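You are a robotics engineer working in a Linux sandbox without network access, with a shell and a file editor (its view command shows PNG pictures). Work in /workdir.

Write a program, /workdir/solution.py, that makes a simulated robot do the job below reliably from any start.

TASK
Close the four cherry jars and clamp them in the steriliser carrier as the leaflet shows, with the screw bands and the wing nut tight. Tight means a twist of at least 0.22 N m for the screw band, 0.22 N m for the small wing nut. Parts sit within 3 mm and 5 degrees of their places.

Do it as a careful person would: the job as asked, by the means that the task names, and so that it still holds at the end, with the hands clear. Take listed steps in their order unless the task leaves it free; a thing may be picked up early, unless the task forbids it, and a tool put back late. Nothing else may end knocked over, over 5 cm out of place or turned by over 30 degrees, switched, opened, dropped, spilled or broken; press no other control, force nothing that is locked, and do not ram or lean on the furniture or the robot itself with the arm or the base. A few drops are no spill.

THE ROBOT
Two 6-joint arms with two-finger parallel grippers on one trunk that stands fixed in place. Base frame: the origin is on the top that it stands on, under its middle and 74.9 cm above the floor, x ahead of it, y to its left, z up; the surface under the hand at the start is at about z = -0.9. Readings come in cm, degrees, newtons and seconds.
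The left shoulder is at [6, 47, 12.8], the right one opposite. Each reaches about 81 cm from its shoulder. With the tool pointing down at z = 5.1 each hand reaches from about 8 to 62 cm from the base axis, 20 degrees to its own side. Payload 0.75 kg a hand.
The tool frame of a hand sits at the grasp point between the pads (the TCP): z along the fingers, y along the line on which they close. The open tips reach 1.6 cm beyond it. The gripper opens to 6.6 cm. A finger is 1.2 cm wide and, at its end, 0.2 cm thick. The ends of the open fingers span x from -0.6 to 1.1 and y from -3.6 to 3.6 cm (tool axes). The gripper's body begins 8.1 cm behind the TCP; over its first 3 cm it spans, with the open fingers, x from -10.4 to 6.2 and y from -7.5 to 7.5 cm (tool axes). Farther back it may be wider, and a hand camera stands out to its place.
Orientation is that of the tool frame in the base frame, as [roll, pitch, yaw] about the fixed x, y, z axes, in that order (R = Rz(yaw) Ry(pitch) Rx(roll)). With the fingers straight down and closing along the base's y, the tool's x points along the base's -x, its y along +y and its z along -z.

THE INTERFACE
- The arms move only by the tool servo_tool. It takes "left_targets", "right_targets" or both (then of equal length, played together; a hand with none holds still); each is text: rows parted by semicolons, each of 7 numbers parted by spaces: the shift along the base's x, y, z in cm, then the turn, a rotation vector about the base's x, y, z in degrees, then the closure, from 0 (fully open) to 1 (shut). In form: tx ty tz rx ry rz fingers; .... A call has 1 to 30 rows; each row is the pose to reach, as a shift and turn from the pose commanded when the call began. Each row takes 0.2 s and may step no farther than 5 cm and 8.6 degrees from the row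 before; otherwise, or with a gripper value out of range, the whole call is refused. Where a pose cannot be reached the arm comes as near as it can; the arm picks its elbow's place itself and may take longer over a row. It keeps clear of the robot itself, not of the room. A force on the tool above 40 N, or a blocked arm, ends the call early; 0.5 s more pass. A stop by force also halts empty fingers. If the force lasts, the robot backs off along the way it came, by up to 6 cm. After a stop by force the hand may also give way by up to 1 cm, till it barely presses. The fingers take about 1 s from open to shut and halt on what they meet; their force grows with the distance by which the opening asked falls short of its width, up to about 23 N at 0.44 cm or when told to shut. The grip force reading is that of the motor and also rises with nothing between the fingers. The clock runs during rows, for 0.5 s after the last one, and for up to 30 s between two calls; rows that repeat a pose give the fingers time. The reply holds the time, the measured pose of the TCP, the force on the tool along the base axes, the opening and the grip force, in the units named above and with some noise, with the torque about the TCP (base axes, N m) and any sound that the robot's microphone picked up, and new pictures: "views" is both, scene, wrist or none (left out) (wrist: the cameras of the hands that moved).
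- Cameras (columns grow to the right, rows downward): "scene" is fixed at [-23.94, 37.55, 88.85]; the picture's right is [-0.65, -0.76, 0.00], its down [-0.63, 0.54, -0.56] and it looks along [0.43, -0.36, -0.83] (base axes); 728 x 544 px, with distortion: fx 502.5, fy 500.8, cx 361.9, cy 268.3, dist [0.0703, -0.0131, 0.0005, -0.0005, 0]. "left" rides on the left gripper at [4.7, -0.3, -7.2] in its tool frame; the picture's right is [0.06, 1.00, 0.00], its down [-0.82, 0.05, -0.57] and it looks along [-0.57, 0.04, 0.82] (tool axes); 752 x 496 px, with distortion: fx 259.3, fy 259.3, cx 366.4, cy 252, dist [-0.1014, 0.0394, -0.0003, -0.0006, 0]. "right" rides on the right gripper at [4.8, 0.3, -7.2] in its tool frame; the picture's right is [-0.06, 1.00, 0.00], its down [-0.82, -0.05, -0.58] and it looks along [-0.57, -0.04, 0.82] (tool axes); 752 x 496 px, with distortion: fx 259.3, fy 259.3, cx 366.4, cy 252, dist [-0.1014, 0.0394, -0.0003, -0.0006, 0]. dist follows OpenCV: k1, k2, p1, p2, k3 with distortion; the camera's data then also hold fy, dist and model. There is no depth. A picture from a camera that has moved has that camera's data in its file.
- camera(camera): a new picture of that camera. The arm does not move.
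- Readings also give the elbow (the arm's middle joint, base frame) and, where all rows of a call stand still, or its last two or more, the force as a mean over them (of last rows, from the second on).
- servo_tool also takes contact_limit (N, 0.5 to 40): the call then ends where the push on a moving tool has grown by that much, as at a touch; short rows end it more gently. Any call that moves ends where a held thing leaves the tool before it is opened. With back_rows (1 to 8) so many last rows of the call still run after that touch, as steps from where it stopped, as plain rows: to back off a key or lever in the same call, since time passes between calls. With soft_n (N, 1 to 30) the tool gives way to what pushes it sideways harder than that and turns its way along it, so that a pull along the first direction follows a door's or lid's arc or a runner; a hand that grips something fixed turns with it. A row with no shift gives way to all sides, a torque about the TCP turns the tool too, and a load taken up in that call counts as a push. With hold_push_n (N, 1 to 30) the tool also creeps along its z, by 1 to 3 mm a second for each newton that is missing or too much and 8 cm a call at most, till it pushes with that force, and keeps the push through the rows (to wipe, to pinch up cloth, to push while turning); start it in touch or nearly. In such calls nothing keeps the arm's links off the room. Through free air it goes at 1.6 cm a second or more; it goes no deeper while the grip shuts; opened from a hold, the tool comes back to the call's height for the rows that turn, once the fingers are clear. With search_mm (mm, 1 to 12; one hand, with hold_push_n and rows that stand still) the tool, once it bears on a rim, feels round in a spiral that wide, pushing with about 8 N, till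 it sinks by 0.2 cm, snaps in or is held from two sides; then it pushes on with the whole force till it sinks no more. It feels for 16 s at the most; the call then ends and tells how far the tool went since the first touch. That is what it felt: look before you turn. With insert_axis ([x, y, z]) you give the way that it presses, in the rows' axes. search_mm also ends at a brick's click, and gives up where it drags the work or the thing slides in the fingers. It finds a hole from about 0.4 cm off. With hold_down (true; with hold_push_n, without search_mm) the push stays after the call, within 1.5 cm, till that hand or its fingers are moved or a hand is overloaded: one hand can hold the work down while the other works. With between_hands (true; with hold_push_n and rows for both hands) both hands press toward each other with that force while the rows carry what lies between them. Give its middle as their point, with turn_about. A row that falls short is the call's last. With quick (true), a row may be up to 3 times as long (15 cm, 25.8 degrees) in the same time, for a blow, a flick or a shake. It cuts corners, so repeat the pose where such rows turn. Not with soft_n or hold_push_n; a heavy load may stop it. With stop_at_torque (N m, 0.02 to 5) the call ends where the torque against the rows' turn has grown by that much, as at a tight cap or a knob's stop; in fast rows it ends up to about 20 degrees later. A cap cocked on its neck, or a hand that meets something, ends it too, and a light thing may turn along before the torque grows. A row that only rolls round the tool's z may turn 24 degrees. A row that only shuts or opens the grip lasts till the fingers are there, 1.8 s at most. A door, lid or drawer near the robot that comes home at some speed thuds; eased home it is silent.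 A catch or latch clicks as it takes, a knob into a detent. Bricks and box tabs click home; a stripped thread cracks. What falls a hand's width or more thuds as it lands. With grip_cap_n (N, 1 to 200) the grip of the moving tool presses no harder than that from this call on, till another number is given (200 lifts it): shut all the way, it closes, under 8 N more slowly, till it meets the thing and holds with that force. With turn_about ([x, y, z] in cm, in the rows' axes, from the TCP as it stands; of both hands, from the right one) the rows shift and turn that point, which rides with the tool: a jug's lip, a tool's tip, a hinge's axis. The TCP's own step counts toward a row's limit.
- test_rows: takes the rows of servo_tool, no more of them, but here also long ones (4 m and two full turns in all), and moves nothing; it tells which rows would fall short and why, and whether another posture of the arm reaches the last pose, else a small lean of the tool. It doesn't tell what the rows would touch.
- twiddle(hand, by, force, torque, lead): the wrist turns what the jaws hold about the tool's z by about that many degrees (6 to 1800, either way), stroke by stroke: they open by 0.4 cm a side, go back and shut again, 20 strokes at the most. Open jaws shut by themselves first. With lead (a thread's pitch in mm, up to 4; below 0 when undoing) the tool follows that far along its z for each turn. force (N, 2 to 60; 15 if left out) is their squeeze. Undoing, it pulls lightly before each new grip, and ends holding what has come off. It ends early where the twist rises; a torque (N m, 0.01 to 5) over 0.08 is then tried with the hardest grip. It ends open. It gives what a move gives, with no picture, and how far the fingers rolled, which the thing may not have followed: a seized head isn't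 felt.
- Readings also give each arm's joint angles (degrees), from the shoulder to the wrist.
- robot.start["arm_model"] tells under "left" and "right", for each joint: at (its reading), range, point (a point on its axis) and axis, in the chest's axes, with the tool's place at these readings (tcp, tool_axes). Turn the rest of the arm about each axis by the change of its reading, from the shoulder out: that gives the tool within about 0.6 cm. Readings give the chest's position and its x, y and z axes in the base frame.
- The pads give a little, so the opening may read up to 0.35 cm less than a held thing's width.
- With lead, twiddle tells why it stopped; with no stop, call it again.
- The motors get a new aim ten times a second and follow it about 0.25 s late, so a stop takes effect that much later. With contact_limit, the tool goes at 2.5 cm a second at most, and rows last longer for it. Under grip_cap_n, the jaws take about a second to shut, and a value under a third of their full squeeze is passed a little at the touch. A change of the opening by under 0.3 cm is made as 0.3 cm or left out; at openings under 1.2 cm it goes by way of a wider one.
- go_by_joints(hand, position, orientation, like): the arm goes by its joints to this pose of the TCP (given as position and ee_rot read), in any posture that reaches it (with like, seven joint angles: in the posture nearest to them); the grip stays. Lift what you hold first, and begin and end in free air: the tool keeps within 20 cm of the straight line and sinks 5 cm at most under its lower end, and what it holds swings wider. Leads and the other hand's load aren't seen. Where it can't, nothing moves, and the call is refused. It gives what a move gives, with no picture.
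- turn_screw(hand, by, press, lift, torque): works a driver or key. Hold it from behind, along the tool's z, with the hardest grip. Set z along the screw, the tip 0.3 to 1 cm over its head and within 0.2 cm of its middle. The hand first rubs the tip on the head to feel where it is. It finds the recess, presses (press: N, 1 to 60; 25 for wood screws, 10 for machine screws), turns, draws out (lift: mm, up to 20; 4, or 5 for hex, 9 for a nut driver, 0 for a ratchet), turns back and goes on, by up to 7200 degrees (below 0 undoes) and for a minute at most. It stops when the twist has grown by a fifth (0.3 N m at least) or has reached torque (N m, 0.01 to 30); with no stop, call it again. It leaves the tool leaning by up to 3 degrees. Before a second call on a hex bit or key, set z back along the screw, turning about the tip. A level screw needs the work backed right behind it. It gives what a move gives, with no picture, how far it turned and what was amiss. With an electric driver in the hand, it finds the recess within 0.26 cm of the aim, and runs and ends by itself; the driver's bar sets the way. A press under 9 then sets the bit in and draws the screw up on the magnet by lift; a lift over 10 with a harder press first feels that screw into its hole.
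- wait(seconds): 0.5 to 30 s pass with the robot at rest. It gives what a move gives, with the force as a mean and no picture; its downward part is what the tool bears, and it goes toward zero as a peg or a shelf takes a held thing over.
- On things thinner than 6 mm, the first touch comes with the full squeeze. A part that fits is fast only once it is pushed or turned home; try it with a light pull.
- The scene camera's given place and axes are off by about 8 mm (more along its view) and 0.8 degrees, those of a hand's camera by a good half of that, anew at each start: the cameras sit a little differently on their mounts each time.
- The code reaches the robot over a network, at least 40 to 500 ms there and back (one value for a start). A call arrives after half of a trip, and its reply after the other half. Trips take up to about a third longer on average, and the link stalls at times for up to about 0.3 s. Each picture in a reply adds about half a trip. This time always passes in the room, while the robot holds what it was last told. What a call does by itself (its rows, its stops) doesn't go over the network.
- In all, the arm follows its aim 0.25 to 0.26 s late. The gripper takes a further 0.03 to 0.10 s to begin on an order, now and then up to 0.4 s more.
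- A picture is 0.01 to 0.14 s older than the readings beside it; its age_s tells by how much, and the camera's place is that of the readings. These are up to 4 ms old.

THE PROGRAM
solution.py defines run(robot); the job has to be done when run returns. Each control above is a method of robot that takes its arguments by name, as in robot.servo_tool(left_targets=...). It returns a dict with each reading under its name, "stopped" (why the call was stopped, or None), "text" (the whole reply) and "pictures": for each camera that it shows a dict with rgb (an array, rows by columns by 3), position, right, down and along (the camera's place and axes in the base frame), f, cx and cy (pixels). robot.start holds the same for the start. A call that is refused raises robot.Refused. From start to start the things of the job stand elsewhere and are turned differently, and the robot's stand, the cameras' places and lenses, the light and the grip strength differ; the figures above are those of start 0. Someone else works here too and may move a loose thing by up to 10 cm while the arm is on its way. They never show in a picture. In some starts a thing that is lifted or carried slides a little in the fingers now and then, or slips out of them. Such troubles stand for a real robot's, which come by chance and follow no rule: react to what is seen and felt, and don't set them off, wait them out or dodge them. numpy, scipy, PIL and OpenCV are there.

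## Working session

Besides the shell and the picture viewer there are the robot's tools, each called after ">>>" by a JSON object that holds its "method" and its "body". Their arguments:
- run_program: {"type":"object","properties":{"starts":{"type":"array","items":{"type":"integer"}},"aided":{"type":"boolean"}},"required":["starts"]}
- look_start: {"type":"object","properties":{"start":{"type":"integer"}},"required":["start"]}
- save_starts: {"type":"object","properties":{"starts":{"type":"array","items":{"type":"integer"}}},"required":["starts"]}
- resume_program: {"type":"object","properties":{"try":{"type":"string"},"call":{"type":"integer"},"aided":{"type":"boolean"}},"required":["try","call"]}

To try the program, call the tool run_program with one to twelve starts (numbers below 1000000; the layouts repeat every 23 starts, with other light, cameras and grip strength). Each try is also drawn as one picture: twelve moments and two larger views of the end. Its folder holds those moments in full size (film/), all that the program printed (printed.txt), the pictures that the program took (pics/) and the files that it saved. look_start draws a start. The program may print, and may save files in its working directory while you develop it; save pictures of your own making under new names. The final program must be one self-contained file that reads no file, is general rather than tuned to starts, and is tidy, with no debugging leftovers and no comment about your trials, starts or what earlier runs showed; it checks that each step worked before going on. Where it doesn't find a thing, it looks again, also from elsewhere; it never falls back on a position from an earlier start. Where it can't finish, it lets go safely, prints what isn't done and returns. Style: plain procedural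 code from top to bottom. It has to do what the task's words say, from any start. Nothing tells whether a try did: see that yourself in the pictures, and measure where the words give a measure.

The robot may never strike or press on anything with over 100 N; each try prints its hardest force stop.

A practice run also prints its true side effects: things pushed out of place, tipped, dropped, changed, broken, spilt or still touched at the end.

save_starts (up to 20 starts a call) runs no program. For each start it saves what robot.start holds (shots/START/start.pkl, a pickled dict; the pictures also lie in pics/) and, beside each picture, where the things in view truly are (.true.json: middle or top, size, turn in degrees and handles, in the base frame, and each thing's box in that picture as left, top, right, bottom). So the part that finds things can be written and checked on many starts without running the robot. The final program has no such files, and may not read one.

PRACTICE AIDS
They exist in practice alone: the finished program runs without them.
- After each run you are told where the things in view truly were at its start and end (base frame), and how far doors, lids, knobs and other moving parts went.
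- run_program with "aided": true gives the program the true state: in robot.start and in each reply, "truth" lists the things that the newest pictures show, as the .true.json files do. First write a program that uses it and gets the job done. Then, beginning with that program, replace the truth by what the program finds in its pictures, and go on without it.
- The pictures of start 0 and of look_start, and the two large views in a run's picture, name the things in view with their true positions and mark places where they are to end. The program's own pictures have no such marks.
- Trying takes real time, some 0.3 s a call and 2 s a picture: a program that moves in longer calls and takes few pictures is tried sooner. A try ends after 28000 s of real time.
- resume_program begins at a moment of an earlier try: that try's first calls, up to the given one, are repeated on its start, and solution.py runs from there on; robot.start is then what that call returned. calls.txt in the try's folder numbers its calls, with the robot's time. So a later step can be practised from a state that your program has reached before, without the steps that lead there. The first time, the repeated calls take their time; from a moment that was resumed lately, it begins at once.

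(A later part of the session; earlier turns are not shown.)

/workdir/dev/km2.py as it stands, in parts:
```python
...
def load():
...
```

>>> {"method": "run_program", "body": {"starts": [59,60,61,62,63,64,65,66,67,68,69,71]}}

```text
start 59: the program ran to its end; ended at 1471 s after 1047 calls; force stops 0; side effects: none; picture: runs/047_start59/film.png
truly, at the start (base frame, cm): small cherry jar middle [49.5, 0.4, 3.0], turned 106.0 degrees; glass stopper middle [43.7, -18.8, 0.4], turned -171.0 degrees; small cherry jar middle [28.7, 48.1, 3.0], turned 86.0 degrees; glass stopper middle [34.4, -13.1, 0.4], turned -64.0 degrees; small cherry jar middle [25.9, 16.7, 3.0], turned 3.0 degrees; glass stopper middle [51.8, -29.9, 0.4], turned 140.0 degrees; small cherry jar middle [4.9, 27.8, 3.0], turned 178.0 degrees; glass stopper middle [32.6, -24.1, 0.4], turned -80.0 degrees; hold-down cross middle [40.7, 25.8, 0.5], turned -94.0 degrees; screw band middle [23.1, -31.6, 0.2], turned -113.0 degrees; screw band middle [41.1, -35.3, 0.2], turned 83.0 degrees; screw band middle [7.5, -17.3, 0.2], turned -166.0 degrees; screw band middle [24.4, -17.1, 0.2], turned 108.0 degrees; small wing nut middle [18.1, 19.4, 0.3], turned -109.0 degrees; steriliser carrier middle [29.0, 2.0, 5.7], turned -84.0 degrees; leaflet middle [68.1, 15.7, 12.7], turned -82.0 degrees
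truly, at the end (base frame, cm): small cherry jar middle [33.6, -1.8, 3.8], turned 144.0 degrees; glass stopper middle [33.6, -1.8, 7.8], turned -147.0 degrees; small cherry jar middle [24.3, 5.8, 3.8], turned -8.0 degrees; glass stopper middle [32.6, 6.7, 7.8], turned -72.0 degrees; small cherry jar middle [32.6, 6.7, 3.8], turned 23.0 degrees; glass stopper middle [24.2, 5.8, 7.8], turned -165.0 degrees; small cherry jar middle [25.3, -2.7, 3.8], turned 151.0 degrees; glass stopper middle [25.2, -2.7, 7.8], turned -93.0 degrees; hold-down cross middle [29.0, 2.1, 9.8], turned -129.0 degrees; screw band middle [24.3, 5.8, 7.3], turned 89.0 degrees; screw band middle [25.3, -2.7, 7.3], turned -84.0 degrees; screw band middle [33.6, -1.8, 7.3], turned -117.0 degrees; screw band middle [32.6, 6.7, 7.3], turned -148.0 degrees; small wing nut middle [29.0, 2.0, 11.8], turned 8.0 degrees
A stopper is missing or would not go in; looking over the table again.
A band is tight at 0.36 N m.
A band is tight at 0.34 N m.
A band is tight at 0.35 N m.
A band is tight at 0.36 N m.
A nut is tight at 0.41 N m.
Done: the jars are closed and clamped.

start 60: the program ran to its end; ended at 1616 s after 1056 calls; force stops 0; side effects: none; picture: runs/047_start60/film.png
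truly, at the start (base frame, cm): small cherry jar middle [45.4, 16.3, 3.4], turned -165.0 degrees; glass stopper middle [15.1, -7.3, 0.8], turned -27.0 degrees; small cherry jar middle [20.6, 47.4, 3.4], turned -68.0 degrees; glass stopper middle [4.8, -25.2, 0.8], turned 161.0 degrees; small cherry jar middle [34.2, 39.8, 3.4], turned 109.0 degrees; glass stopper middle [51.8, -6.1, 0.8], turned -51.0 degrees; small cherry jar middle [32.3, 30.7, 3.4], turned -85.0 degrees; glass stopper middle [36.6, -19.5, 0.8], turned -4.0 degrees; hold-down cross middle [52.2, 33.6, 0.9], turned 90.0 degrees; screw band middle [28.0, -25.4, 0.7], turned -80.0 degrees; screw band middle [19.2, -17.2, 0.7], turned 115.0 degrees; screw band middle [47.7, 5.2, 0.7], turned 61.0 degrees; screw band middle [33.1, -5.1, 0.7], turned -97.0 degrees; small wing nut middle [16.3, 23.9, 0.7], turned -65.0 degrees; steriliser carrier middle [29.5, 10.1, 6.1], turned -92.0 degrees; leaflet middle [73.9, 15.7, 13.1], turned -99.0 degrees
truly, at the end (base frame, cm): small cherry jar middle [25.3, 14.7, 4.2], turned 105.0 degrees; glass stopper middle [33.6, 14.3, 8.2], turned -84.0 degrees; small cherry jar middle [33.3, 6.0, 4.2], turned -162.0 degrees; glass stopper middle [25.0, 6.2, 8.2], turned -99.0 degrees; small cherry jar middle [25.0, 6.3, 4.2], turned -1.0 degrees; glass stopper middle [25.3, 14.7, 8.2], turned -139.0 degrees; small cherry jar middle [33.7, 14.4, 4.2], turned -94.0 degrees; glass stopper middle [33.3, 6.0, 8.2], turned -9.0 degrees; hold-down cross middle [29.4, 10.3, 10.2], turned 44.0 degrees; screw band middle [33.3, 6.0, 7.7], turned 90.0 degrees; screw band middle [25.0, 6.2, 7.7], turned -105.0 degrees; screw band middle [25.3, 14.7, 7.7], turned 162.0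 degrees; screw band middle [33.7, 14.4, 7.7], turned 96.0 degrees; small wing nut middle [29.4, 10.3, 12.2], turned 14.0 degrees; steriliser carrier middle [29.4, 10.3, 6.1], turned -92.0 degrees
A stopper is missing or would not go in; looking over the table again.
A band is tight at 0.35 N m.
A band is tight at 0.36 N m.
A band is tight at 0.35 N m.
A band is tight at 0.36 N m.
A nut is tight at 0.43 N m.
Done: the jars are closed and clamped.

start 61: the program ran to its end; ended at 1532 s after 983 calls; force stops 0; side effects: none; picture: runs/047_start61/film.png
truly, at the start (base frame, cm): small cherry jar middle [49.4, 2.2, 2.8], turned 7.0 degrees; glass stopper middle [46.0, -8.0, 0.1], turned -74.0 degrees; small cherry jar middle [12.3, 15.3, 2.8], turned -137.0 degrees; glass stopper middle [3.0, -30.2, 0.1], turned -132.0 degrees; small cherry jar middle [7.6, 31.3, 2.8], turned 164.0 degrees; glass stopper middle [51.4, -15.8, 0.1], turned -167.0 degrees; small cherry jar middle [20.4, 25.4, 2.8], turned -18.0 degrees; glass stopper middle [34.9, -21.3, 0.1], turned 119.0 degrees; hold-down cross middle [49.8, 18.6, 0.3], turned -120.0 degrees; screw band middle [24.5, -36.4, 0.0], turned -91.0 degrees; screw band middle [38.8, -36.5, 0.0], turned -14.0 degrees; screw band middle [20.9, -17.9, 0.0], turned 71.0 degrees; screw band middle [49.9, -23.8, 0.0], turned 78.0 degrees; small wing nut middle [35.5, 29.6, 0.1], turned -133.0 degrees; steriliser carrier middle [27.6, -2.6, 5.5], turned -91.0 degrees
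truly, at the end (base frame, cm): small cherry jar middle [31.6, -7.1, 3.6], turned 55.0 degrees; glass stopper middle [31.7, 1.4, 7.5], turned -88.0 degrees; small cherry jar middle [31.7, 1.4, 3.6], turned -89.0 degrees; glass stopper middle [23.5, 1.5, 7.5], turned -173.0 degrees; small cherry jar middle [23.2, -6.9, 3.6], turned -97.0 degrees; glass stopper middle [31.7, -7.1, 7.5], turned -135.0 degrees; small cherry jar middle [23.4, 1.5, 3.6], turned -43.0 degrees; glass stopper middle [23.1, -6.9, 7.5], turned 113.0 degrees; hold-down cross middle [27.5, -2.8, 9.6], turned -136.0 degrees; screw band middle [31.7, 1.4, 7.0], turned 87.0 degrees; screw band middle [31.6, -7.1, 7.0], turned -153.0 degrees; screw band middle [23.2, -6.9, 7.0], turned 151.0 degrees; screw band middle [23.4, 1.5, 7.0], turned -72.0 degrees; small wing nut middle [27.5, -2.7, 11.6], turned -177.0 degrees
A band is tight at 0.35 N m.
A band is tight at 0.35 N m.
A band is tight at 0.35 N m.
A band is tight at 0.35 N m.
A nut is tight at 0.42 N m.
Done: the jars are closed and clamped.

start 62: the program ran to its end; ended at 1625 s after 1162 calls; force stops 0; side effects: none; picture: runs/047_start62/film.png
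truly, at the start (base frame, cm): small cherry jar middle [23.6, 15.2, 3.6], turned -86.0 degrees; glass stopper middle [21.5, -39.9, 0.9], turned -1.0 degrees; small cherry jar middle [6.7, 8.9, 3.6], turned 39.0 degrees; glass stopper middle [32.1, -20.2, 0.9], turned 130.0 degrees; small cherry jar middle [53.1, 21.0, 3.6], turned -16.0 degrees; glass stopper middle [23.6, -21.4, 0.9], turned 168.0 degrees; small cherry jar middle [22.7, 24.7, 3.6], turned -150.0 degrees; glass stopper middle [31.3, -31.0, 0.9], turned 38.0 degrees; hold-down cross middle [36.4, 19.7, 1.1], turned 85.0 degrees; screw band middle [12.0, -28.3, 0.8], turned -153.0 degrees; screw band middle [11.4, -12.5, 0.8], turned -81.0 degrees; screw band middle [45.6, -10.1, 0.8], turned -114.0 degrees; screw band middle [51.1, -22.8, 0.8], turned -104.0 degrees; small wing nut middle [14.0, 20.3, 0.9], turned 72.0 degrees; steriliser carrier middle [28.4, -3.2, 6.3], turned -94.0 degrees; leaflet middle [72.2, 4.6, 13.3], turned -89.0 degrees
truly, at the end (base frame, cm): small cherry jar middle [32.8, 0.6, 4.4], turned -90.0 degrees; glass stopper middle [32.3, -7.8, 8.3], turned 23.0 degrees; small cherry jar middle [32.3, -7.8, 4.4], turned 129.0 degrees; glass stopper middle [23.8, -7.2, 8.3], turned 121.0 degrees; small cherry jar middle [24.4, 1.2, 4.4], turned -71.0 degrees; glass stopper middle [32.8, 0.6, 8.3], turned 104.0 degrees; small cherry jar middle [23.9, -7.2, 4.4], turned -84.0 degrees; glass stopper middle [24.5, 1.1, 8.3], turned 74.0 degrees; hold-down cross middle [28.4, -3.2, 10.4], turned 42.0 degrees; screw band middle [23.9, -7.2, 7.8], turned -23.0 degrees; screw band middle [32.8, 0.6, 7.8], turned 16.0 degrees; screw band middle [32.3, -7.8, 7.8], turned 104.0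 degrees; screw band middle [24.4, 1.2, 7.8], turned 108.0 degrees; small wing nut middle [28.4, -3.2, 12.4], turned -133.0 degrees
The right arm halted: stopped in row 3 (right hand): the held thing left the tool; the commanded pose is now the measured one
A stopper is missing or would not go in; looking over the table again.
A band is tight at 0.39 N m.
A band is tight at 0.37 N m.
A band is tight at 0.37 N m.
A band is tight at 0.38 N m.
A nut is tight at 0.43 N m.
Done: the jars are closed and clamped.

start 63: the program ran to its end; ended at 1436 s after 1022 calls; force stops 0; side effects: none; picture: runs/047_start63/film.png
truly, at the start (base frame, cm): small cherry jar middle [52.7, 24.1, 2.7], turned 151.0 degrees; glass stopper middle [14.4, -6.8, 0.0], turned 75.0 degrees; small cherry jar middle [22.4, 23.7, 2.7], turned -9.0 degrees; glass stopper middle [17.9, -14.7, 0.0], turned -80.0 degrees; small cherry jar middle [36.1, 24.5, 2.7], turned -166.0 degrees; glass stopper middle [37.3, -31.5, 0.0], turned -55.0 degrees; small cherry jar middle [7.5, 21.5, 2.7], turned -152.0 degrees; glass stopper middle [7.9, -24.9, 0.0], turned -178.0 degrees; hold-down cross middle [50.0, 4.4, 0.2], turned 172.0 degrees; screw band middle [21.0, -31.7, -0.1], turned 171.0 degrees; screw band middle [47.3, -35.1, -0.1], turned 127.0 degrees; screw band middle [51.3, -13.7, -0.1], turned 164.0 degrees; screw band middle [32.8, -15.6, -0.1], turned -9.0 degrees; small wing nut middle [15.6, 32.1, 0.0], turned -85.0 degrees; steriliser carrier middle [28.8, 0.7, 5.3], turned -87.0 degrees; leaflet middle [70.9, 4.6, 12.3], turned -88.0 degrees
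truly, at the end (base frame, cm): small cherry jar middle [24.7, -3.8, 3.5], turned 53.0 degrees; glass stopper middle [32.8, 5.1, 7.4], turned 99.0 degrees; small cherry jar middle [32.7, 5.1, 3.5], turned 31.0 degrees; glass stopper middle [24.8, -3.9, 7.4], turned -135.0 degrees; small cherry jar middle [33.1, -3.4, 3.5], turned -16.0 degrees; glass stopper middle [33.1, -3.4, 7.4], turned -23.0 degrees; small cherry jar middle [24.3, 4.7, 3.5], turned -156.0 degrees; glass stopper middle [24.3, 4.7, 7.4], turned 162.0 degrees; hold-down cross middle [28.9, 0.7, 9.5], turned 137.0 degrees; screw band middle [24.3, 4.7, 6.9], turned -4.0 degrees; screw band middle [33.1, -3.4, 6.9], turned -100.0 degrees; screw band middle [32.7, 5.1, 6.9], turned -40.0 degrees; screw band middle [24.7, -3.8, 6.9], turned 142.0 degrees; small wing nut middle [28.8, 0.7, 11.5], turned -48.0 degrees
A band is tight at 0.34 N m.
A band is tight at 0.35 N m.
A band is tight at 0.35 N m.
A band is tight at 0.34 N m.
A nut is tight at 0.40 N m.
Done: the jars are closed and clamped.

start 64: the program ran to its end; ended at 1668 s after 1060 calls; force stops 0; side effects: none; picture: runs/047_start64/film.png
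truly, at the start (base frame, cm): small cherry jar middle [32.3, 21.2, 2.9], turned -171.0 degrees; glass stopper middle [10.9, -2.4, 0.3], turned -101.0 degrees; small cherry jar middle [9.4, 12.7, 2.9], turned 117.0 degrees; glass stopper middle [36.4, -17.3, 0.3], turned 119.0 degrees; small cherry jar middle [36.8, 50.5, 2.9], turned 142.0 degrees; glass stopper middle [54.4, 15.6, 0.3], turned -144.0 degrees; small cherry jar middle [18.2, 34.7, 2.9], turned 23.0 degrees; glass stopper middle [54.7, -20.9, 0.3], turned -176.0 degrees; hold-down cross middle [49.5, 37.1, 0.4], turned -91.0 degrees; screw band middle [26.8, -23.2, 0.1], turned 90.0 degrees; screw band middle [28.7, -37.5, 0.1], turned -74.0 degrees; screw band middle [13.8, -17.2, 0.1], turned -7.0 degrees; screw band middle [47.0, -13.0, 0.1], turned -2.0 degrees; small wing nut middle [23.5, 49.8, 0.2], turned 71.0 degrees; steriliser carrier middle [31.6, 4.5, 5.6], turned -91.0 degrees; leaflet middle [73.5, 6.6, 12.6], turned -91.0 degrees
truly, at the end (base frame, cm): small cherry jar middle [35.8, 8.7, 3.7], turned -155.0 degrees; glass stopper middle [35.9, 8.8, 7.7], turned -86.0 degrees; small cherry jar middle [35.6, 0.2, 3.7], turned 77.0 degrees; glass stopper middle [35.6, 0.2, 7.7], turned 135.0 degrees; small cherry jar middle [27.3, 8.9, 3.7], turned 42.0 degrees; glass stopper middle [27.4, 9.0, 7.7], turned 161.0 degrees; small cherry jar middle [27.2, 0.4, 3.7], turned -53.0 degrees; glass stopper middle [27.2, 0.5, 7.7], turned -178.0 degrees; hold-down cross middle [31.5, 4.7, 9.7], turned -136.0 degrees; screw band middle [35.6, 0.2, 7.2], turned 179.0 degrees; screw band middle [27.2, 0.4, 7.2], turned 117.0 degrees; screw band middle [35.8, 8.7, 7.2], turned 108.0 degrees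; screw band middle [27.4, 8.9, 7.2], turned -153.0 degrees; small wing nut middle [31.6, 4.6, 11.7], turned 76.0 degrees
A band is tight at 0.35 N m.
A band is tight at 0.36 N m.
A band is tight at 0.37 N m.
A band is tight at 0.36 N m.
A nut is tight at 0.42 N m.
Done: the jars are closed and clamped.

start 65: the program ran to its end; ended at 1655 s after 1056 calls; force stops 0; side effects: none; picture: runs/047_start65/film.png
truly, at the start (base frame, cm): small cherry jar middle [15.3, 7.7, 3.3], turned -74.0 degrees; glass stopper middle [51.4, 7.8, 0.6], turned 102.0 degrees; small cherry jar middle [14.8, 21.4, 3.3], turned 9.0 degrees; glass stopper middle [41.0, -25.0, 0.6], turned 1.0 degrees; small cherry jar middle [40.0, 16.3, 3.3], turned -87.0 degrees; glass stopper middle [29.4, -28.7, 0.6], turned -45.0 degrees; small cherry jar middle [31.9, 26.3, 3.3], turned -88.0 degrees; glass stopper middle [16.2, -20.6, 0.6], turned -87.0 degrees; hold-down cross middle [48.5, 32.2, 0.8], turned 66.0 degrees; screw band middle [38.8, -34.0, 0.5], turned 164.0 degrees; screw band middle [51.3, -5.4, 0.5], turned -146.0 degrees; screw band middle [51.5, -24.8, 0.5], turned -44.0 degrees; screw band middle [37.1, -16.0, 0.5], turned 85.0 degrees; small wing nut middle [25.8, 14.4, 0.6], turned -73.0 degrees; steriliser carrier middle [32.3, -1.0, 6.0], turned -84.0 degrees; leaflet middle [70.8, -5.0, 12.9], turned -93.0 degrees
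truly, at the end (base frame, cm): small cherry jar middle [36.7, -5.0, 4.1], turned -87.0 degrees; glass stopper middle [35.9, 3.5, 8.0], turned -5.0 degrees; small cherry jar middle [27.5, 2.5, 4.1], turned -12.0 degrees; glass stopper middle [36.7, -5.0, 8.0], turned 31.0 degrees; small cherry jar middle [35.9, 3.5, 4.1], turned -102.0 degrees; glass stopper middle [28.4, -5.8, 8.0], turned -58.0 degrees; small cherry jar middle [28.4, -5.9, 4.1], turned -42.0 degrees; glass stopper middle [27.5, 2.5, 8.0], turned -92.0 degrees; hold-down cross middle [32.1, -1.1, 10.1], turned -39.0 degrees; screw band middle [36.7, -5.0, 7.5], turned 28.0 degrees; screw band middle [35.9, 3.5, 7.5], turned -48.0 degrees; screw band middle [27.5, 2.5, 7.5], turned 143.0 degrees; screw band middle [28.4, -5.9, 7.5], turned -25.0 degrees; small wing nut middle [32.2, -1.1, 12.1], turned -168.0 degrees
A band is tight at 0.36 N m.
A band is tight at 0.35 N m.
A band is tight at 0.34 N m.
A band is tight at 0.35 N m.
A nut is tight at 0.42 N m.
Done: the jars are closed and clamped.

start 66: the program ran to its end; ended at 1525 s after 1019 calls; force stops 0; side effects: none; picture: runs/047_start66/film.png
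truly, at the start (base frame, cm): small cherry jar middle [10.8, 25.6, 3.4], turned -149.0 degrees; glass stopper middle [13.0, -8.2, 0.8], turned -49.0 degrees; small cherry jar middle [37.9, 46.0, 3.4], turned 18.0 degrees; glass stopper middle [49.6, -22.8, 0.8], turned 158.0 degrees; small cherry jar middle [38.1, 29.5, 3.4], turned -122.0 degrees; glass stopper middle [46.1, -7.7, 0.8], turned 58.0 degrees; small cherry jar middle [17.3, 35.4, 3.4], turned 42.0 degrees; glass stopper middle [37.0, -14.3, 0.8], turned 118.0 degrees; hold-down cross middle [59.4, 26.4, 0.9], turned 80.0 degrees; screw band middle [36.5, -36.9, 0.6], turned -104.0 degrees; screw band middle [38.2, -25.7, 0.6], turned -114.0 degrees; screw band middle [51.2, 8.1, 0.6], turned 86.0 degrees; screw band middle [24.4, -28.2, 0.6], turned 22.0 degrees; small wing nut middle [12.6, 2.3, 0.7], turned 2.0 degrees; steriliser carrier middle [31.2, 5.8, 6.1], turned -93.0 degrees; leaflet middle [73.6, -6.4, 13.1], turned -101.0 degrees
truly, at the end (base frame, cm): glass stopper middle [35.8, 9.9, 8.1], turned -104.0 degrees; small cherry jar middle [26.9, 1.9, 4.2], turned -110.0 degrees; glass stopper middle [27.0, 2.0, 8.1], turned 148.0 degrees; small cherry jar middle [35.1, 1.5, 4.2], turned 9.0 degrees; glass stopper middle [35.1, 1.5, 8.1], turned 65.0 degrees; small cherry jar middle [35.8, 9.9, 4.2], turned 48.0 degrees; glass stopper middle [27.1, 10.3, 8.1], turned 146.0 degrees; hold-down cross middle [31.3, 5.8, 10.2], turned 42.0 degrees; screw band middle [26.9, 1.9, 7.7], turned 77.0 degrees; screw band middle [35.1, 1.5, 7.7], turned 101.0 degrees; screw band middle [35.8, 9.9, 7.7], turned 162.0 degrees; screw band middle [27.2, 10.3, 7.7], turned 141.0 degrees; small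 wing nut middle [31.3, 5.8, 12.2], turned -28.0 degrees
A band is tight at 0.34 N m.
A band is tight at 0.37 N m.
A band is tight at 0.36 N m.
A band is tight at 0.38 N m.
A nut is tight at 0.42 N m.
Done: the jars are closed and clamped.

start 67: the program ran to its end; ended at 1804 s after 1182 calls; force stops 0; side effects: none; picture: runs/047_start67/film.png
truly, at the start (base frame, cm): small cherry jar middle [17.7, 18.8, 3.4], turned -151.0 degrees; glass stopper middle [33.6, -43.7, 0.7], turned -45.0 degrees; small cherry jar middle [16.0, 29.4, 3.4], turned -134.0 degrees; glass stopper middle [27.6, -24.3, 0.7], turned 104.0 degrees; small cherry jar middle [33.0, 13.8, 3.4], turned 118.0 degrees; glass stopper middle [42.2, -31.7, 0.7], turned -125.0 degrees; small cherry jar middle [29.0, 23.5, 3.4], turned -110.0 degrees; glass stopper middle [52.2, -10.5, 0.7], turned -67.0 degrees; hold-down cross middle [48.9, 18.3, 0.9], turned -121.0 degrees; screw band middle [24.3, -40.9, 0.6], turned 122.0 degrees; screw band middle [10.3, -11.7, 0.6], turned -11.0 degrees; screw band middle [51.3, 0.5, 0.6], turned 62.0 degrees; screw band middle [6.7, -29.8, 0.6], turned -68.0 degrees; small wing nut middle [38.7, 38.7, 0.7], turned -68.0 degrees; steriliser carrier middle [28.7, -3.7, 6.0], turned -94.0 degrees; leaflet middle [70.3, 2.3, 13.0], turned -94.0 degrees
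truly, at the end (base frame, cm): small cherry jar middle [33.0, 0.1, 4.2], turned -107.0 degrees; glass stopper middle [24.1, -7.8, 8.1], turned -26.0 degrees; small cherry jar middle [24.6, 0.8, 4.2], turned -168.0 degrees; glass stopper middle [24.6, 0.9, 8.1], turned 117.0 degrees; small cherry jar middle [32.5, -8.3, 4.2], turned 78.0 degrees; glass stopper middle [32.6, -8.3, 8.1], turned -101.0 degrees; small cherry jar middle [24.1, -7.7, 4.2], turned 150.0 degrees; glass stopper middle [33.0, 0.1, 8.1], turned -70.0 degrees; hold-down cross middle [28.5, -3.8, 10.2], turned -137.0 degrees; screw band middle [33.0, 0.1, 7.6], turned -51.0 degrees; screw band middle [24.1, -7.7, 7.6], turned 98.0 degrees; screw band middle [24.6, 0.8, 7.6], turned -168.0 degrees; screw band middle [32.5, -8.3, 7.6], turned 99.0 degrees; small wing nut middle [28.6, -3.7, 12.2], turned 132.0 degrees
A jar is missing or would not go in; looking over the table again.
A jar is missing or would not go in; looking over the table again.
A band is tight at 0.38 N m.
A band is tight at 0.36 N m.
A band is tight at 0.34 N m.
A band is tight at 0.35 N m.
A nut is tight at 0.41 N m.
Done: the jars are closed and clamped.

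start 68: the program ran to its end; ended at 1627 s after 1121 calls; force stops 0; side effects: none; picture: runs/047_start68/film.png
truly, at the start (base frame, cm): small cherry jar middle [42.2, 7.4, 2.8], turned -162.0 degrees; glass stopper middle [45.8, -17.6, 0.1], turned -4.0 degrees; small cherry jar middle [21.6, 30.0, 2.8], turned 60.0 degrees; glass stopper middle [36.9, -12.9, 0.1], turned 106.0 degrees; small cherry jar middle [37.4, 21.5, 2.8], turned -121.0 degrees; glass stopper middle [17.1, -12.6, 0.1], turned 119.0 degrees; small cherry jar middle [36.5, 31.0, 2.8], turned -62.0 degrees; glass stopper middle [28.0, -10.9, 0.1], turned 82.0 degrees; hold-down cross middle [56.2, 29.0, 0.3], turned 66.0 degrees; screw band middle [18.6, -22.4, 0.0], turned 49.0 degrees; screw band middle [2.1, -17.4, 0.0], turned 7.0 degrees; screw band middle [46.1, -4.8, 0.0], turned -42.0 degrees; screw band middle [30.6, -20.3, 0.0], turned -7.0 degrees; small wing nut middle [6.1, 11.8, 0.1], turned -92.0 degrees; steriliser carrier middle [26.9, 5.7, 5.5], turned -95.0 degrees; leaflet middle [64.3, -5.0, 12.5], turned -99.0 degrees
truly, at the end (base frame, cm): small cherry jar middle [30.6, 1.0, 3.6], turned -11.0 degrees; glass stopper middle [23.0, 10.4, 7.5], turned 37.0 degrees; small cherry jar middle [31.4, 9.6, 3.6], turned 64.0 degrees; glass stopper middle [30.6, 1.0, 7.5], turned 122.0 degrees; small cherry jar middle [22.3, 1.8, 3.6], turned 167.0 degrees; glass stopper middle [31.4, 9.5, 7.5], turned 77.0 degrees; small cherry jar middle [23.0, 10.4, 3.6], turned -125.0 degrees; glass stopper middle [22.3, 1.8, 7.5], turned 68.0 degrees; hold-down cross middle [26.8, 5.7, 9.6], turned -50.0 degrees; screw band middle [30.6, 1.0, 7.0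], turned -119.0 degrees; screw band middle [31.4, 9.6, 7.0], turned 78.0 degrees; screw band middle [23.0, 10.4, 7.0], turned 159.0 degrees; screw band middle [22.3, 1.8, 7.0], turned 167.0 degrees; small wing nut middle [26.9, 5.7, 11.6], turned -166.0 degrees
A band is tight at 0.36 N m.
A band is tight at 0.38 N m.
A band is tight at 0.36 N m.
A band is missing or would not go in; looking over the table again.
A band is missing or would not go in; looking over the table again.
The right arm halted: its goal is out of reach
A band is missing or would not go in; looking over the table again.
A band is tight at 0.34 N m.
A nut is tight at 0.42 N m.
Done: the jars are closed and clamped.

start 69: the program ran to its end; ended at 1506 s after 1091 calls; force stops 0; side effects: none; picture: runs/047_start69/film.png
truly, at the start (base frame, cm): small cherry jar middle [27.0, 24.0, 2.8], turned -29.0 degrees; glass stopper middle [9.7, 12.1, 0.1], turned 5.0 degrees; small cherry jar middle [41.2, 42.2, 2.8], turned 117.0 degrees; glass stopper middle [51.5, -11.2, 0.1], turned 162.0 degrees; small cherry jar middle [47.1, 30.8, 2.8], turned 66.0 degrees; glass stopper middle [36.0, -15.7, 0.1], turned -10.0 degrees; small cherry jar middle [6.6, 27.0, 2.8], turned -125.0 degrees; glass stopper middle [28.6, -17.4, 0.1], turned -96.0 degrees; hold-down cross middle [48.3, 14.6, 0.3], turned -48.0 degrees; screw band middle [24.1, -40.5, 0.0], turned -132.0 degrees; screw band middle [5.9, -17.0, 0.0], turned -101.0 degrees; screw band middle [49.7, -2.3, 0.0], turned 10.0 degrees; screw band middle [40.2, -28.8, 0.0], turned -85.0 degrees; small wing nut middle [20.8, 32.8, 0.1], turned 16.0 degrees; steriliser carrier middle [27.3, 3.9, 5.5], turned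 -87.0 degrees; leaflet middle [72.1, 3.6, 12.5], turned -85.0 degrees
truly, at the end (base frame, cm): small cherry jar middle [23.3, -0.6, 3.6], turned -98.0 degrees; glass stopper middle [31.2, 8.5, 7.5], turned -90.0 degrees; small cherry jar middle [31.1, 8.4, 3.6], turned 39.0 degrees; glass stopper middle [22.7, 7.9, 7.5], turned -143.0 degrees; small cherry jar middle [22.8, 8.0, 3.6], turned -12.0 degrees; glass stopper middle [23.3, -0.5, 7.5], turned -23.0 degrees; small cherry jar middle [31.7, -0.1, 3.6], turned 50.0 degrees; glass stopper middle [31.7, -0.1, 7.5], turned -116.0 degrees; hold-down cross middle [27.2, 4.0, 9.6], turned -131.0 degrees; screw band middle [31.7, -0.1, 7.0], turned -21.0 degrees; screw band middle [23.3, -0.6, 7.0], turned 19.0 degrees; screw band middle [31.1, 8.4, 7.0], turned 107.0 degrees; screw band middle [22.8, 8.0, 7.0], turned 146.0 degrees; small wing nut middle [27.3, 3.9, 11.6], turned 4.0 degrees
A band is tight at 0.36 N m.
A band is tight at 0.33 N m.
A band is tight at 0.35 N m.
A band is tight at 0.35 N m.
A nut is tight at 0.43 N m.
Done: the jars are closed and clamped.

start 71: the program ran to its end; ended at 1624 s after 1027 calls; force stops 0; side effects: none; picture: runs/047_start71/film.png
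truly, at the start (base frame, cm): small cherry jar middle [10.0, 2.8, 3.0], turned 47.0 degrees; glass stopper middle [35.1, -32.0, 0.3], turned 61.0 degrees; small cherry jar middle [31.4, 42.1, 3.0], turned -173.0 degrees; glass stopper middle [3.2, -17.0, 0.3], turned -136.0 degrees; small cherry jar middle [48.8, 5.1, 3.0], turned 122.0 degrees; glass stopper middle [59.3, 7.7, 0.3], turned -61.0 degrees; small cherry jar middle [20.8, 21.0, 3.0], turned -24.0 degrees; glass stopper middle [53.4, -26.0, 0.3], turned 175.0 degrees; hold-down cross middle [53.8, 26.4, 0.5], turned 95.0 degrees; screw band middle [26.9, -21.7, 0.2], turned 75.0 degrees; screw band middle [16.0, -27.3, 0.2], turned -124.0 degrees; screw band middle [39.2, -10.6, 0.2], turned -157.0 degrees; screw band middle [43.5, -25.4, 0.2], turned 164.0 degrees; small wing nut middle [38.7, 23.3, 0.3], turned 136.0 degrees; steriliser carrier middle [31.0, 5.1, 5.7], turned -87.0 degrees; leaflet middle [75.1, 17.7, 12.7], turned -85.0 degrees
truly, at the end (base frame, cm): small cherry jar middle [34.9, 9.7, 3.8], turned 58.0 degrees; glass stopper middle [26.4, 9.2, 7.7], turned 99.0 degrees; small cherry jar middle [35.3, 1.1, 3.8], turned 176.0 degrees; glass stopper middle [26.9, 0.6, 7.7], turned 149.0 degrees; small cherry jar middle [26.4, 9.2, 3.8], turned 72.0 degrees; glass stopper middle [34.8, 9.7, 7.7], turned -170.0 degrees; small cherry jar middle [26.9, 0.7, 3.8], turned -84.0 degrees; glass stopper middle [35.3, 1.1, 7.7], turned -152.0 degrees; hold-down cross middle [30.9, 5.2, 9.8], turned 48.0 degrees; screw band middle [26.9, 0.7, 7.2], turned -139.0 degrees; screw band middle [34.9, 9.7, 7.2], turned 152.0 degrees; screw band middle [35.3, 1.1, 7.2], turned 49.0 degrees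; screw band middle [26.4, 9.2, 7.2], turned 4.0 degrees; small wing nut middle [30.9, 5.2, 11.8], turned -172.0 degrees
A band is tight at 0.34 N m.
A band is tight at 0.35 N m.
A band is tight at 0.34 N m.
A band is tight at 0.35 N m.
A nut is tight at 0.41 N m.
Done: the jars are closed and clamped.
```

```bash
cd /workdir; cmp solution.py dev/final_047.py && echo same; ls runs/047_start68 runs/047_start68/film; ls runs/047_start68/pics | wc -l; head -5 runs/047_start68/calls.txt | cut -c1-250; for s in 59 60 61 62 63 64 65 66 67 68 69 71; do echo "== $s: $(grep -ciE 'thud|crack|heard' runs/047_start$s/calls.txt) $(grep -ciE 'stopped' runs/047_start$s/calls.txt)"; done; cat runs/047_start68/printed.txt
```

```text
same
runs/047_start68:
calls.txt
film
film.png
pics
printed.txt
solution.py

runs/047_start68/film:
00_0s.png
01_52s.png
02_90s.png
03_174s.png
04_276s.png
05_380s.png
06_579s.png
07_753s.png
08_928s.png
09_1147s.png
10_1339s.png
11_1627s.png
414
1 2.2 s servo_tool
2 5.0 s servo_tool
3 5.8 s servo_tool
4 7.7 s servo_tool
5 8.4 s servo_tool
== 59: 0 0
== 60: 0 0
== 61: 0 0
== 62: 0 0
== 63: 0 0
== 64: 0 0
== 65: 0 0
== 66: 0 0
== 67: 0 0
== 68: 0 0
== 69: 0 0
== 71: 0 0
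A band is tight at 0.36 N m.
A band is tight at 0.38 N m.
A band is tight at 0.36 N m.
A band is missing or would not go in; looking over the table again.
A band is missing or would not go in; looking over the table again.
The right arm halted: its goal is out of reach
A band is missing or would not go in; looking over the table again.
A band is tight at 0.34 N m.
A nut is tight at 0.42 N m.
Done: the jars are closed and clamped.
```

View /workdir/runs/047_start66/film.png

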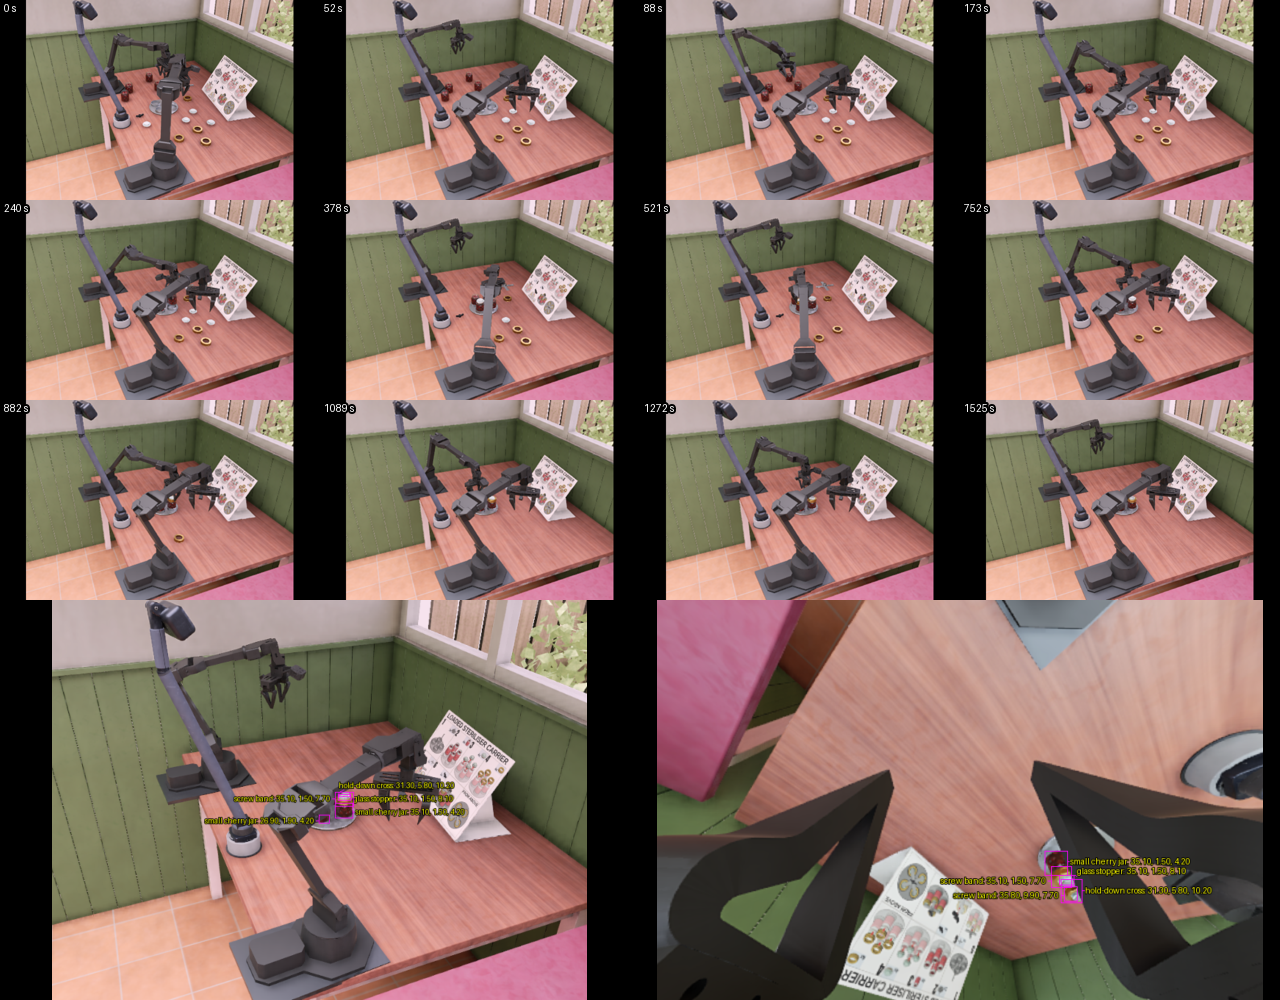

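```bash
cd /workdir; python3 - <<'E'
import glob,cv2,numpy as np
ims=[]
for s in (59,60,61,62,63,64,65,66,67,68,69,71):
    f=sorted(glob.glob(f'runs/047_start{s}/pics/*.png'),key=lambda p:int(p.split('/')[-1].split('_')[0]))[-1]
    im=cv2.resize(cv2.imread(f),(500,330),interpolation=cv2.INTER_AREA); cv2.putText(im,f'{s} '+f.split('/')[-1],(5,20),0,0.6,(0,255,255),2); ims.append(im)
cv2.imwrite('v/end047.png',np.vstack([np.hstack(ims[i:i+3]) for i in range(0,12,3)]))
E
ls runs/047_start68/pics | grep png | sort -n | tr '\n' ' ' | sed 's/.png//g;s/_left/L/g;s/_right/R/g'; echo; cat runs/047_start68/pics/$(ls runs/047_start68/pics | grep json | sort -n | tail -1)
```

```text
000L 000R 000_scene 004R 006R 009R 011R 014R 016R 019R 021R 024R 027R 029R 032R 036L 038L 041L 043L 046L 048L 051L 053L 056L 059L 061L 064L 067L 069L 073L 079L 086L 090L 093L 095L 098L 106L 115L 119L 121L 124L 127L 133L 140L 144L 146L 149L 157L 163L 170L 174L 178R 180R 182R 186R 189R 199R 205R 209R 212R 214R 216R 220R 222R 234R 238R 242L 244L 246L 251L 253L 259L 263L 267R 269R 272R 276R 278R 284R 288R 290R 292R 296R 300R 302R 310R 313R 324R 328R 335R 344R 355R 373R 392R 414R 433R 435R 437R 441R 443R 452R 456R 463R 473R 485R 496R 513R 528R 542R 563R 566R 571R 575R 577R 583R 587R 594L 607L 617L 635L 652L 674L 696L 698L 703R 706R 708R 710R 712R 714R 716L 718L 720L 722L 724L 726L 728L 730L 732L 736R 738R 740R 742R 744R 746R 748L 750L 752L 754L 756L 758L 760L 762L 764L 769R 771R 773R 775R 777R 779R 781L 783L 785L 787L 789L 791L 793L 795L 797L 801R 803R 811R 815R 817R 830R 834R 841L 852L 862L 871L 887L 914L 935L 937L 941L 947L 959L 963L 965L 967L 972L 977L 987L 992L 997L 1009L 1018L 1026L 1035L 1047L 1058L 1077L 1095L 1111L 1128L 1144L 1157L 
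{"position": [22.5, 4.67, 20.24], "right": [-0.2669, 0.9634, -0.0256], "down": [0.8031, 0.237, 0.5467], "along": [0.5327, 0.1254, -0.837], "f": 259.3, "cx": 366.4, "cy": 252.0, "fy": 259.3, "dist": [-0.1014, 0.0394, -0.0003, -0.0006, 0], "model": "radial", "age_s": 0.024}
```

View /workdir/v/end047.png

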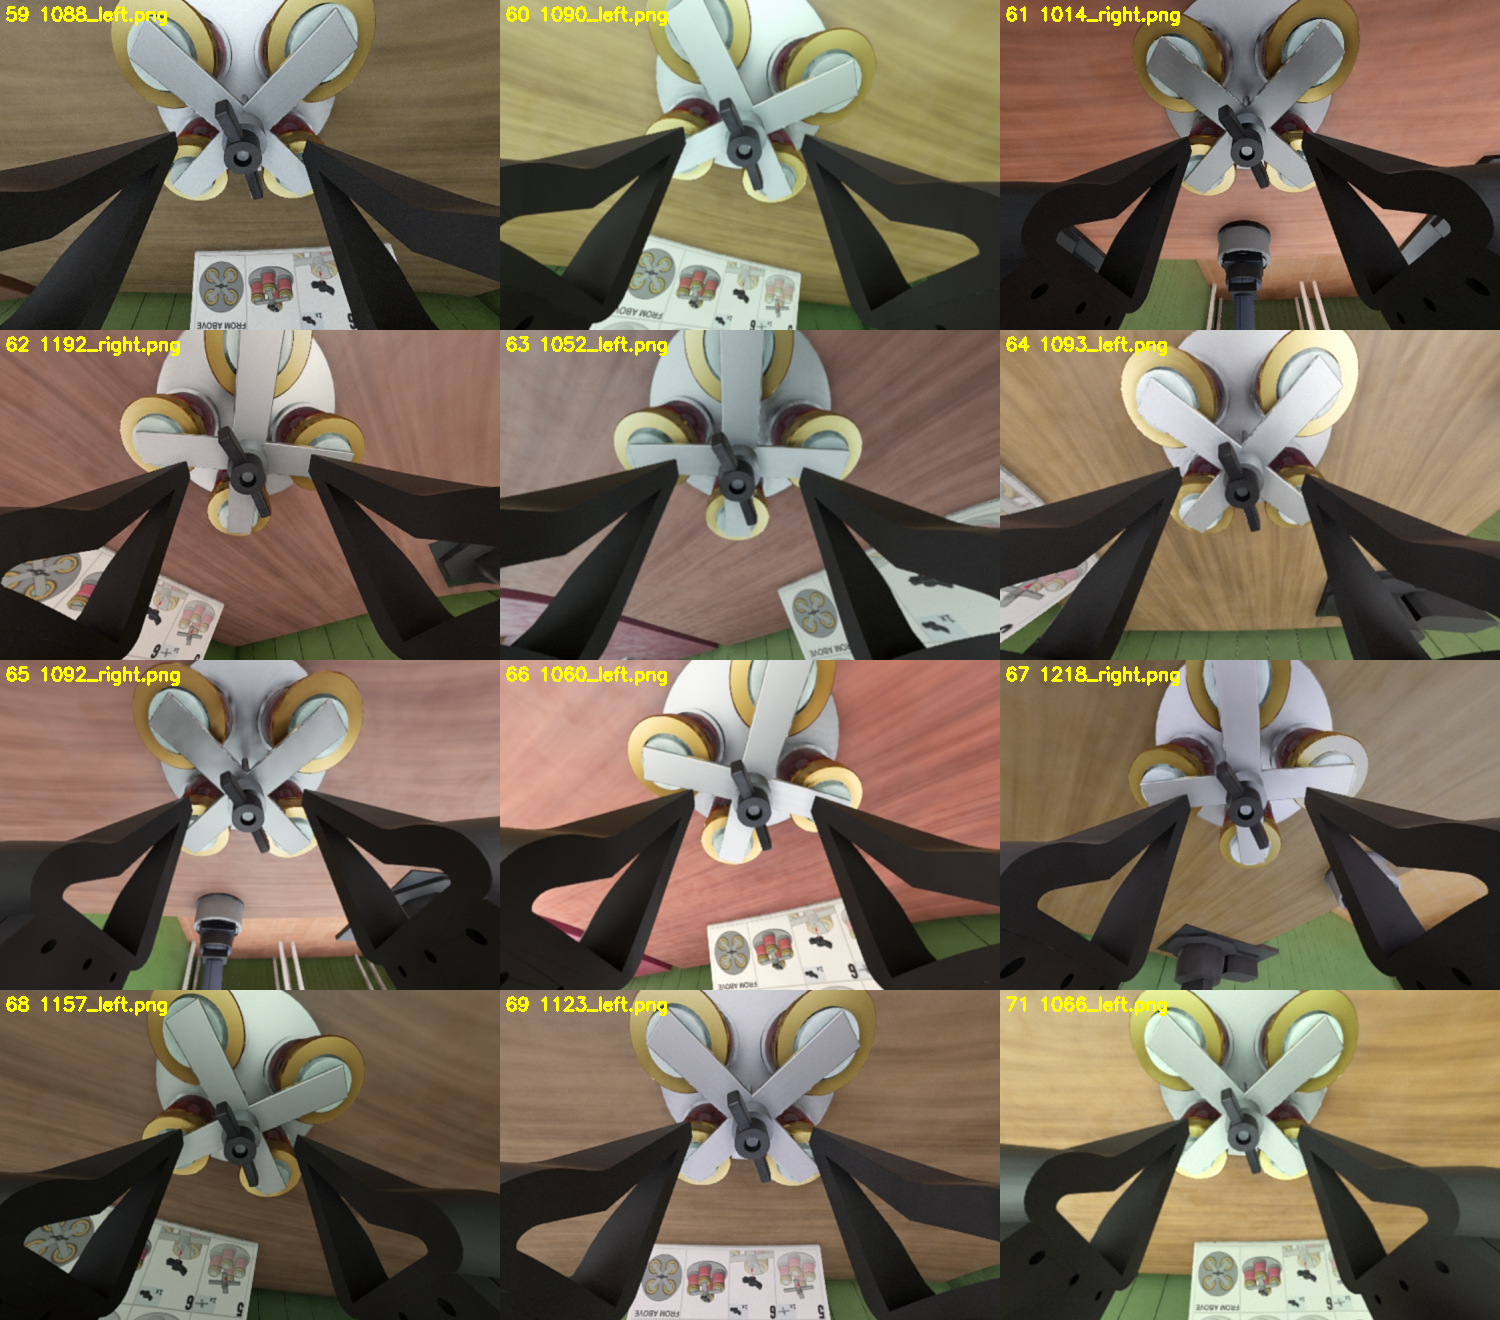

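```bash
cd /workdir; cat > dev/mont.py <<'E'
import sys,glob,cv2,numpy as np
ims=[]
for a in sys.argv[2:]:
    r,n=a.split(':'); f=glob.glob(f'/workdir/runs/{r}/pics/{int(n):03d}_*.png')[0]
    im=cv2.resize(cv2.imread(f),(500,330),interpolation=cv2.INTER_AREA); cv2.putText(im,r[-2:]+' '+f.split('/')[-1],(5,20),0,0.6,(0,255,255),2); ims.append(im)
while len(ims)%3: ims.append(ims[0]*0)
cv2.imwrite('/workdir/v/'+sys.argv[1],np.vstack([np.hstack(ims[i:i+3]) for i in range(0,len(ims),3)]))
E
python3 dev/mont.py m68.png $(for n in 004 006 703 706 736 738 771 801 803; do echo 047_start68:$n; done)
python3 - <<'E'
import glob,json
for s in (59,60,62,67):
    fs=sorted(glob.glob(f'/workdir/runs/047_start{s}/pics/*.json'),key=lambda p:int(p.split('/')[-1].split('_')[0]))
    print(s,' '.join('%s%s:%.0f'%(f.split('/')[-1].split('_')[0],f.split('_')[-1][0],json.load(open(f))['position'][2]) for f in fs if 64<int(f.split('/')[-1].split('_')[0])<430))
E
```

```text
59 065l:28 068l:26 070l:16 075l:12 082l:17 089l:13 093l:16 096l:26 098l:16 100l:12 106l:16 114l:13 119l:16 121l:25 123l:16 126l:12 131l:17 140l:12 145l:16 148r:23 151r:12 154r:10 159r:16 166r:10 171r:13 173r:21 175r:12 177r:8 182r:11 184r:18 188r:16 193r:19 195r:21 197r:12 201r:8 205r:10 207r:18 213r:16 217r:19 219r:21 221r:12 226r:8 230r:10 232r:19 240r:16 244r:20 246r:20 248r:10 252r:37 255r:38 257r:37 259r:34 261r:36 263r:38 265l:36 267l:37 269l:37 272l:33 274l:36 276l:38 278r:20 281r:10 283r:7 290r:9 292r:17 300r:15 304r:18 306r:21 308r:12 312r:8 322r:10 324r:18 329r:16 333r:19 338r:16 346r:16 359r:16 374r:15 391r:15 411r:15 429r:21
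60 065l:28 068l:26 070l:16 077l:13 083l:19 092l:14 097l:17 099l:26 102l:16 104l:13 111l:18 118l:14 123l:17 125l:26 127l:16 131l:13 136l:19 142l:14 146l:17 149l:27 151l:17 154l:13 161l:18 170l:15 174l:18 177l:23 179l:13 181l:9 185l:10 188l:19 193l:17 197l:20 201r:22 203r:12 207r:36 209r:37 212r:37 214r:34 216r:36 218r:38 220l:38 222l:38 225l:38 227l:35 229l:36 231l:38 234r:23 236r:13 239r:10 243r:12 245r:19 258r:17 262r:20 265r:21 267r:11 270r:8 275r:9 277r:17 283r:15 287r:19 290l:17 292l:8 295l:5 305l:6 307l:15 316l:14 324l:14 335l:14 342l:13 346l:16 350r:22 352r:11 354r:8 358r:11 360r:18 366r:16 371r:19 377l:17 388l:17 396l:17 407l:17 425l:17
62 065l:28 068l:26 070l:16 080l:13 086l:19 096l:14 100l:17 103l:26 105l:17 108l:13 114l:19 127l:16 138l:14 142l:18 145l:27 147l:17 153l:14 159l:19 171l:17 180l:14 184l:17 188r:25 190r:16 196r:13 201r:19 207r:14 211r:17 213r:22 215r:12 218r:9 222r:11 224r:18 228r:36 231r:37 233r:37 235r:33 237r:36 239r:37 241l:37 244l:37 246l:37 248l:33 250l:36 252l:38 255r:22 257r:12 259r:9 263r:11 265r:19 272r:17 276r:20 278r:22 280r:12 282r:9 287r:11 290r:18 295r:17 299r:19 301r:22 303r:12 306r:9 311r:11 313r:18 324r:17 329r:20 331r:21 333r:12 337r:8 341r:10 343r:17 348r:16 352r:19 354r:22 356r:12 358r:9 362r:11 364r:19 371r:16 375r:20 379r:17 392r:17 404r:16 420r:16
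67 065l:28 068l:26 070l:16 072l:13 079l:17 089l:16 098l:16 108l:16 118l:17 127l:17 135l:14 140l:17 142l:27 144l:16 149l:13 154l:18 161l:14 165l:17 168l:26 170l:16 172l:12 178l:17 190l:13 194l:17 197r:22 200r:12 204r:36 206r:37 208r:37 211r:34 213r:36 215r:37 217l:37 219l:38 221l:37 224l:34 226l:36 228l:38 230l:27 233l:18 235l:9 237l:6 242l:18 251r:36 253r:37 255r:36 257r:33 260r:36 262r:38 264l:36 266l:37 268l:37 270l:33 272l:36 274l:38 277r:18 279r:19 281r:21 284l:27 286l:17 288l:14 294l:19 305l:14 309l:18 313r:22 315r:12 319r:9 323r:11 325r:18 332r:16 336r:19 338r:22 340r:12 345r:9 349r:11 351r:18 357r:16 361r:19 363r:22 365r:13 368r:9 372r:11 375r:18 382r:16 386r:19 388r:22 390r:11 395r:8 401r:10 403r:17 408r:16 412r:19 414r:22 416r:12 422r:8 428r:10
```

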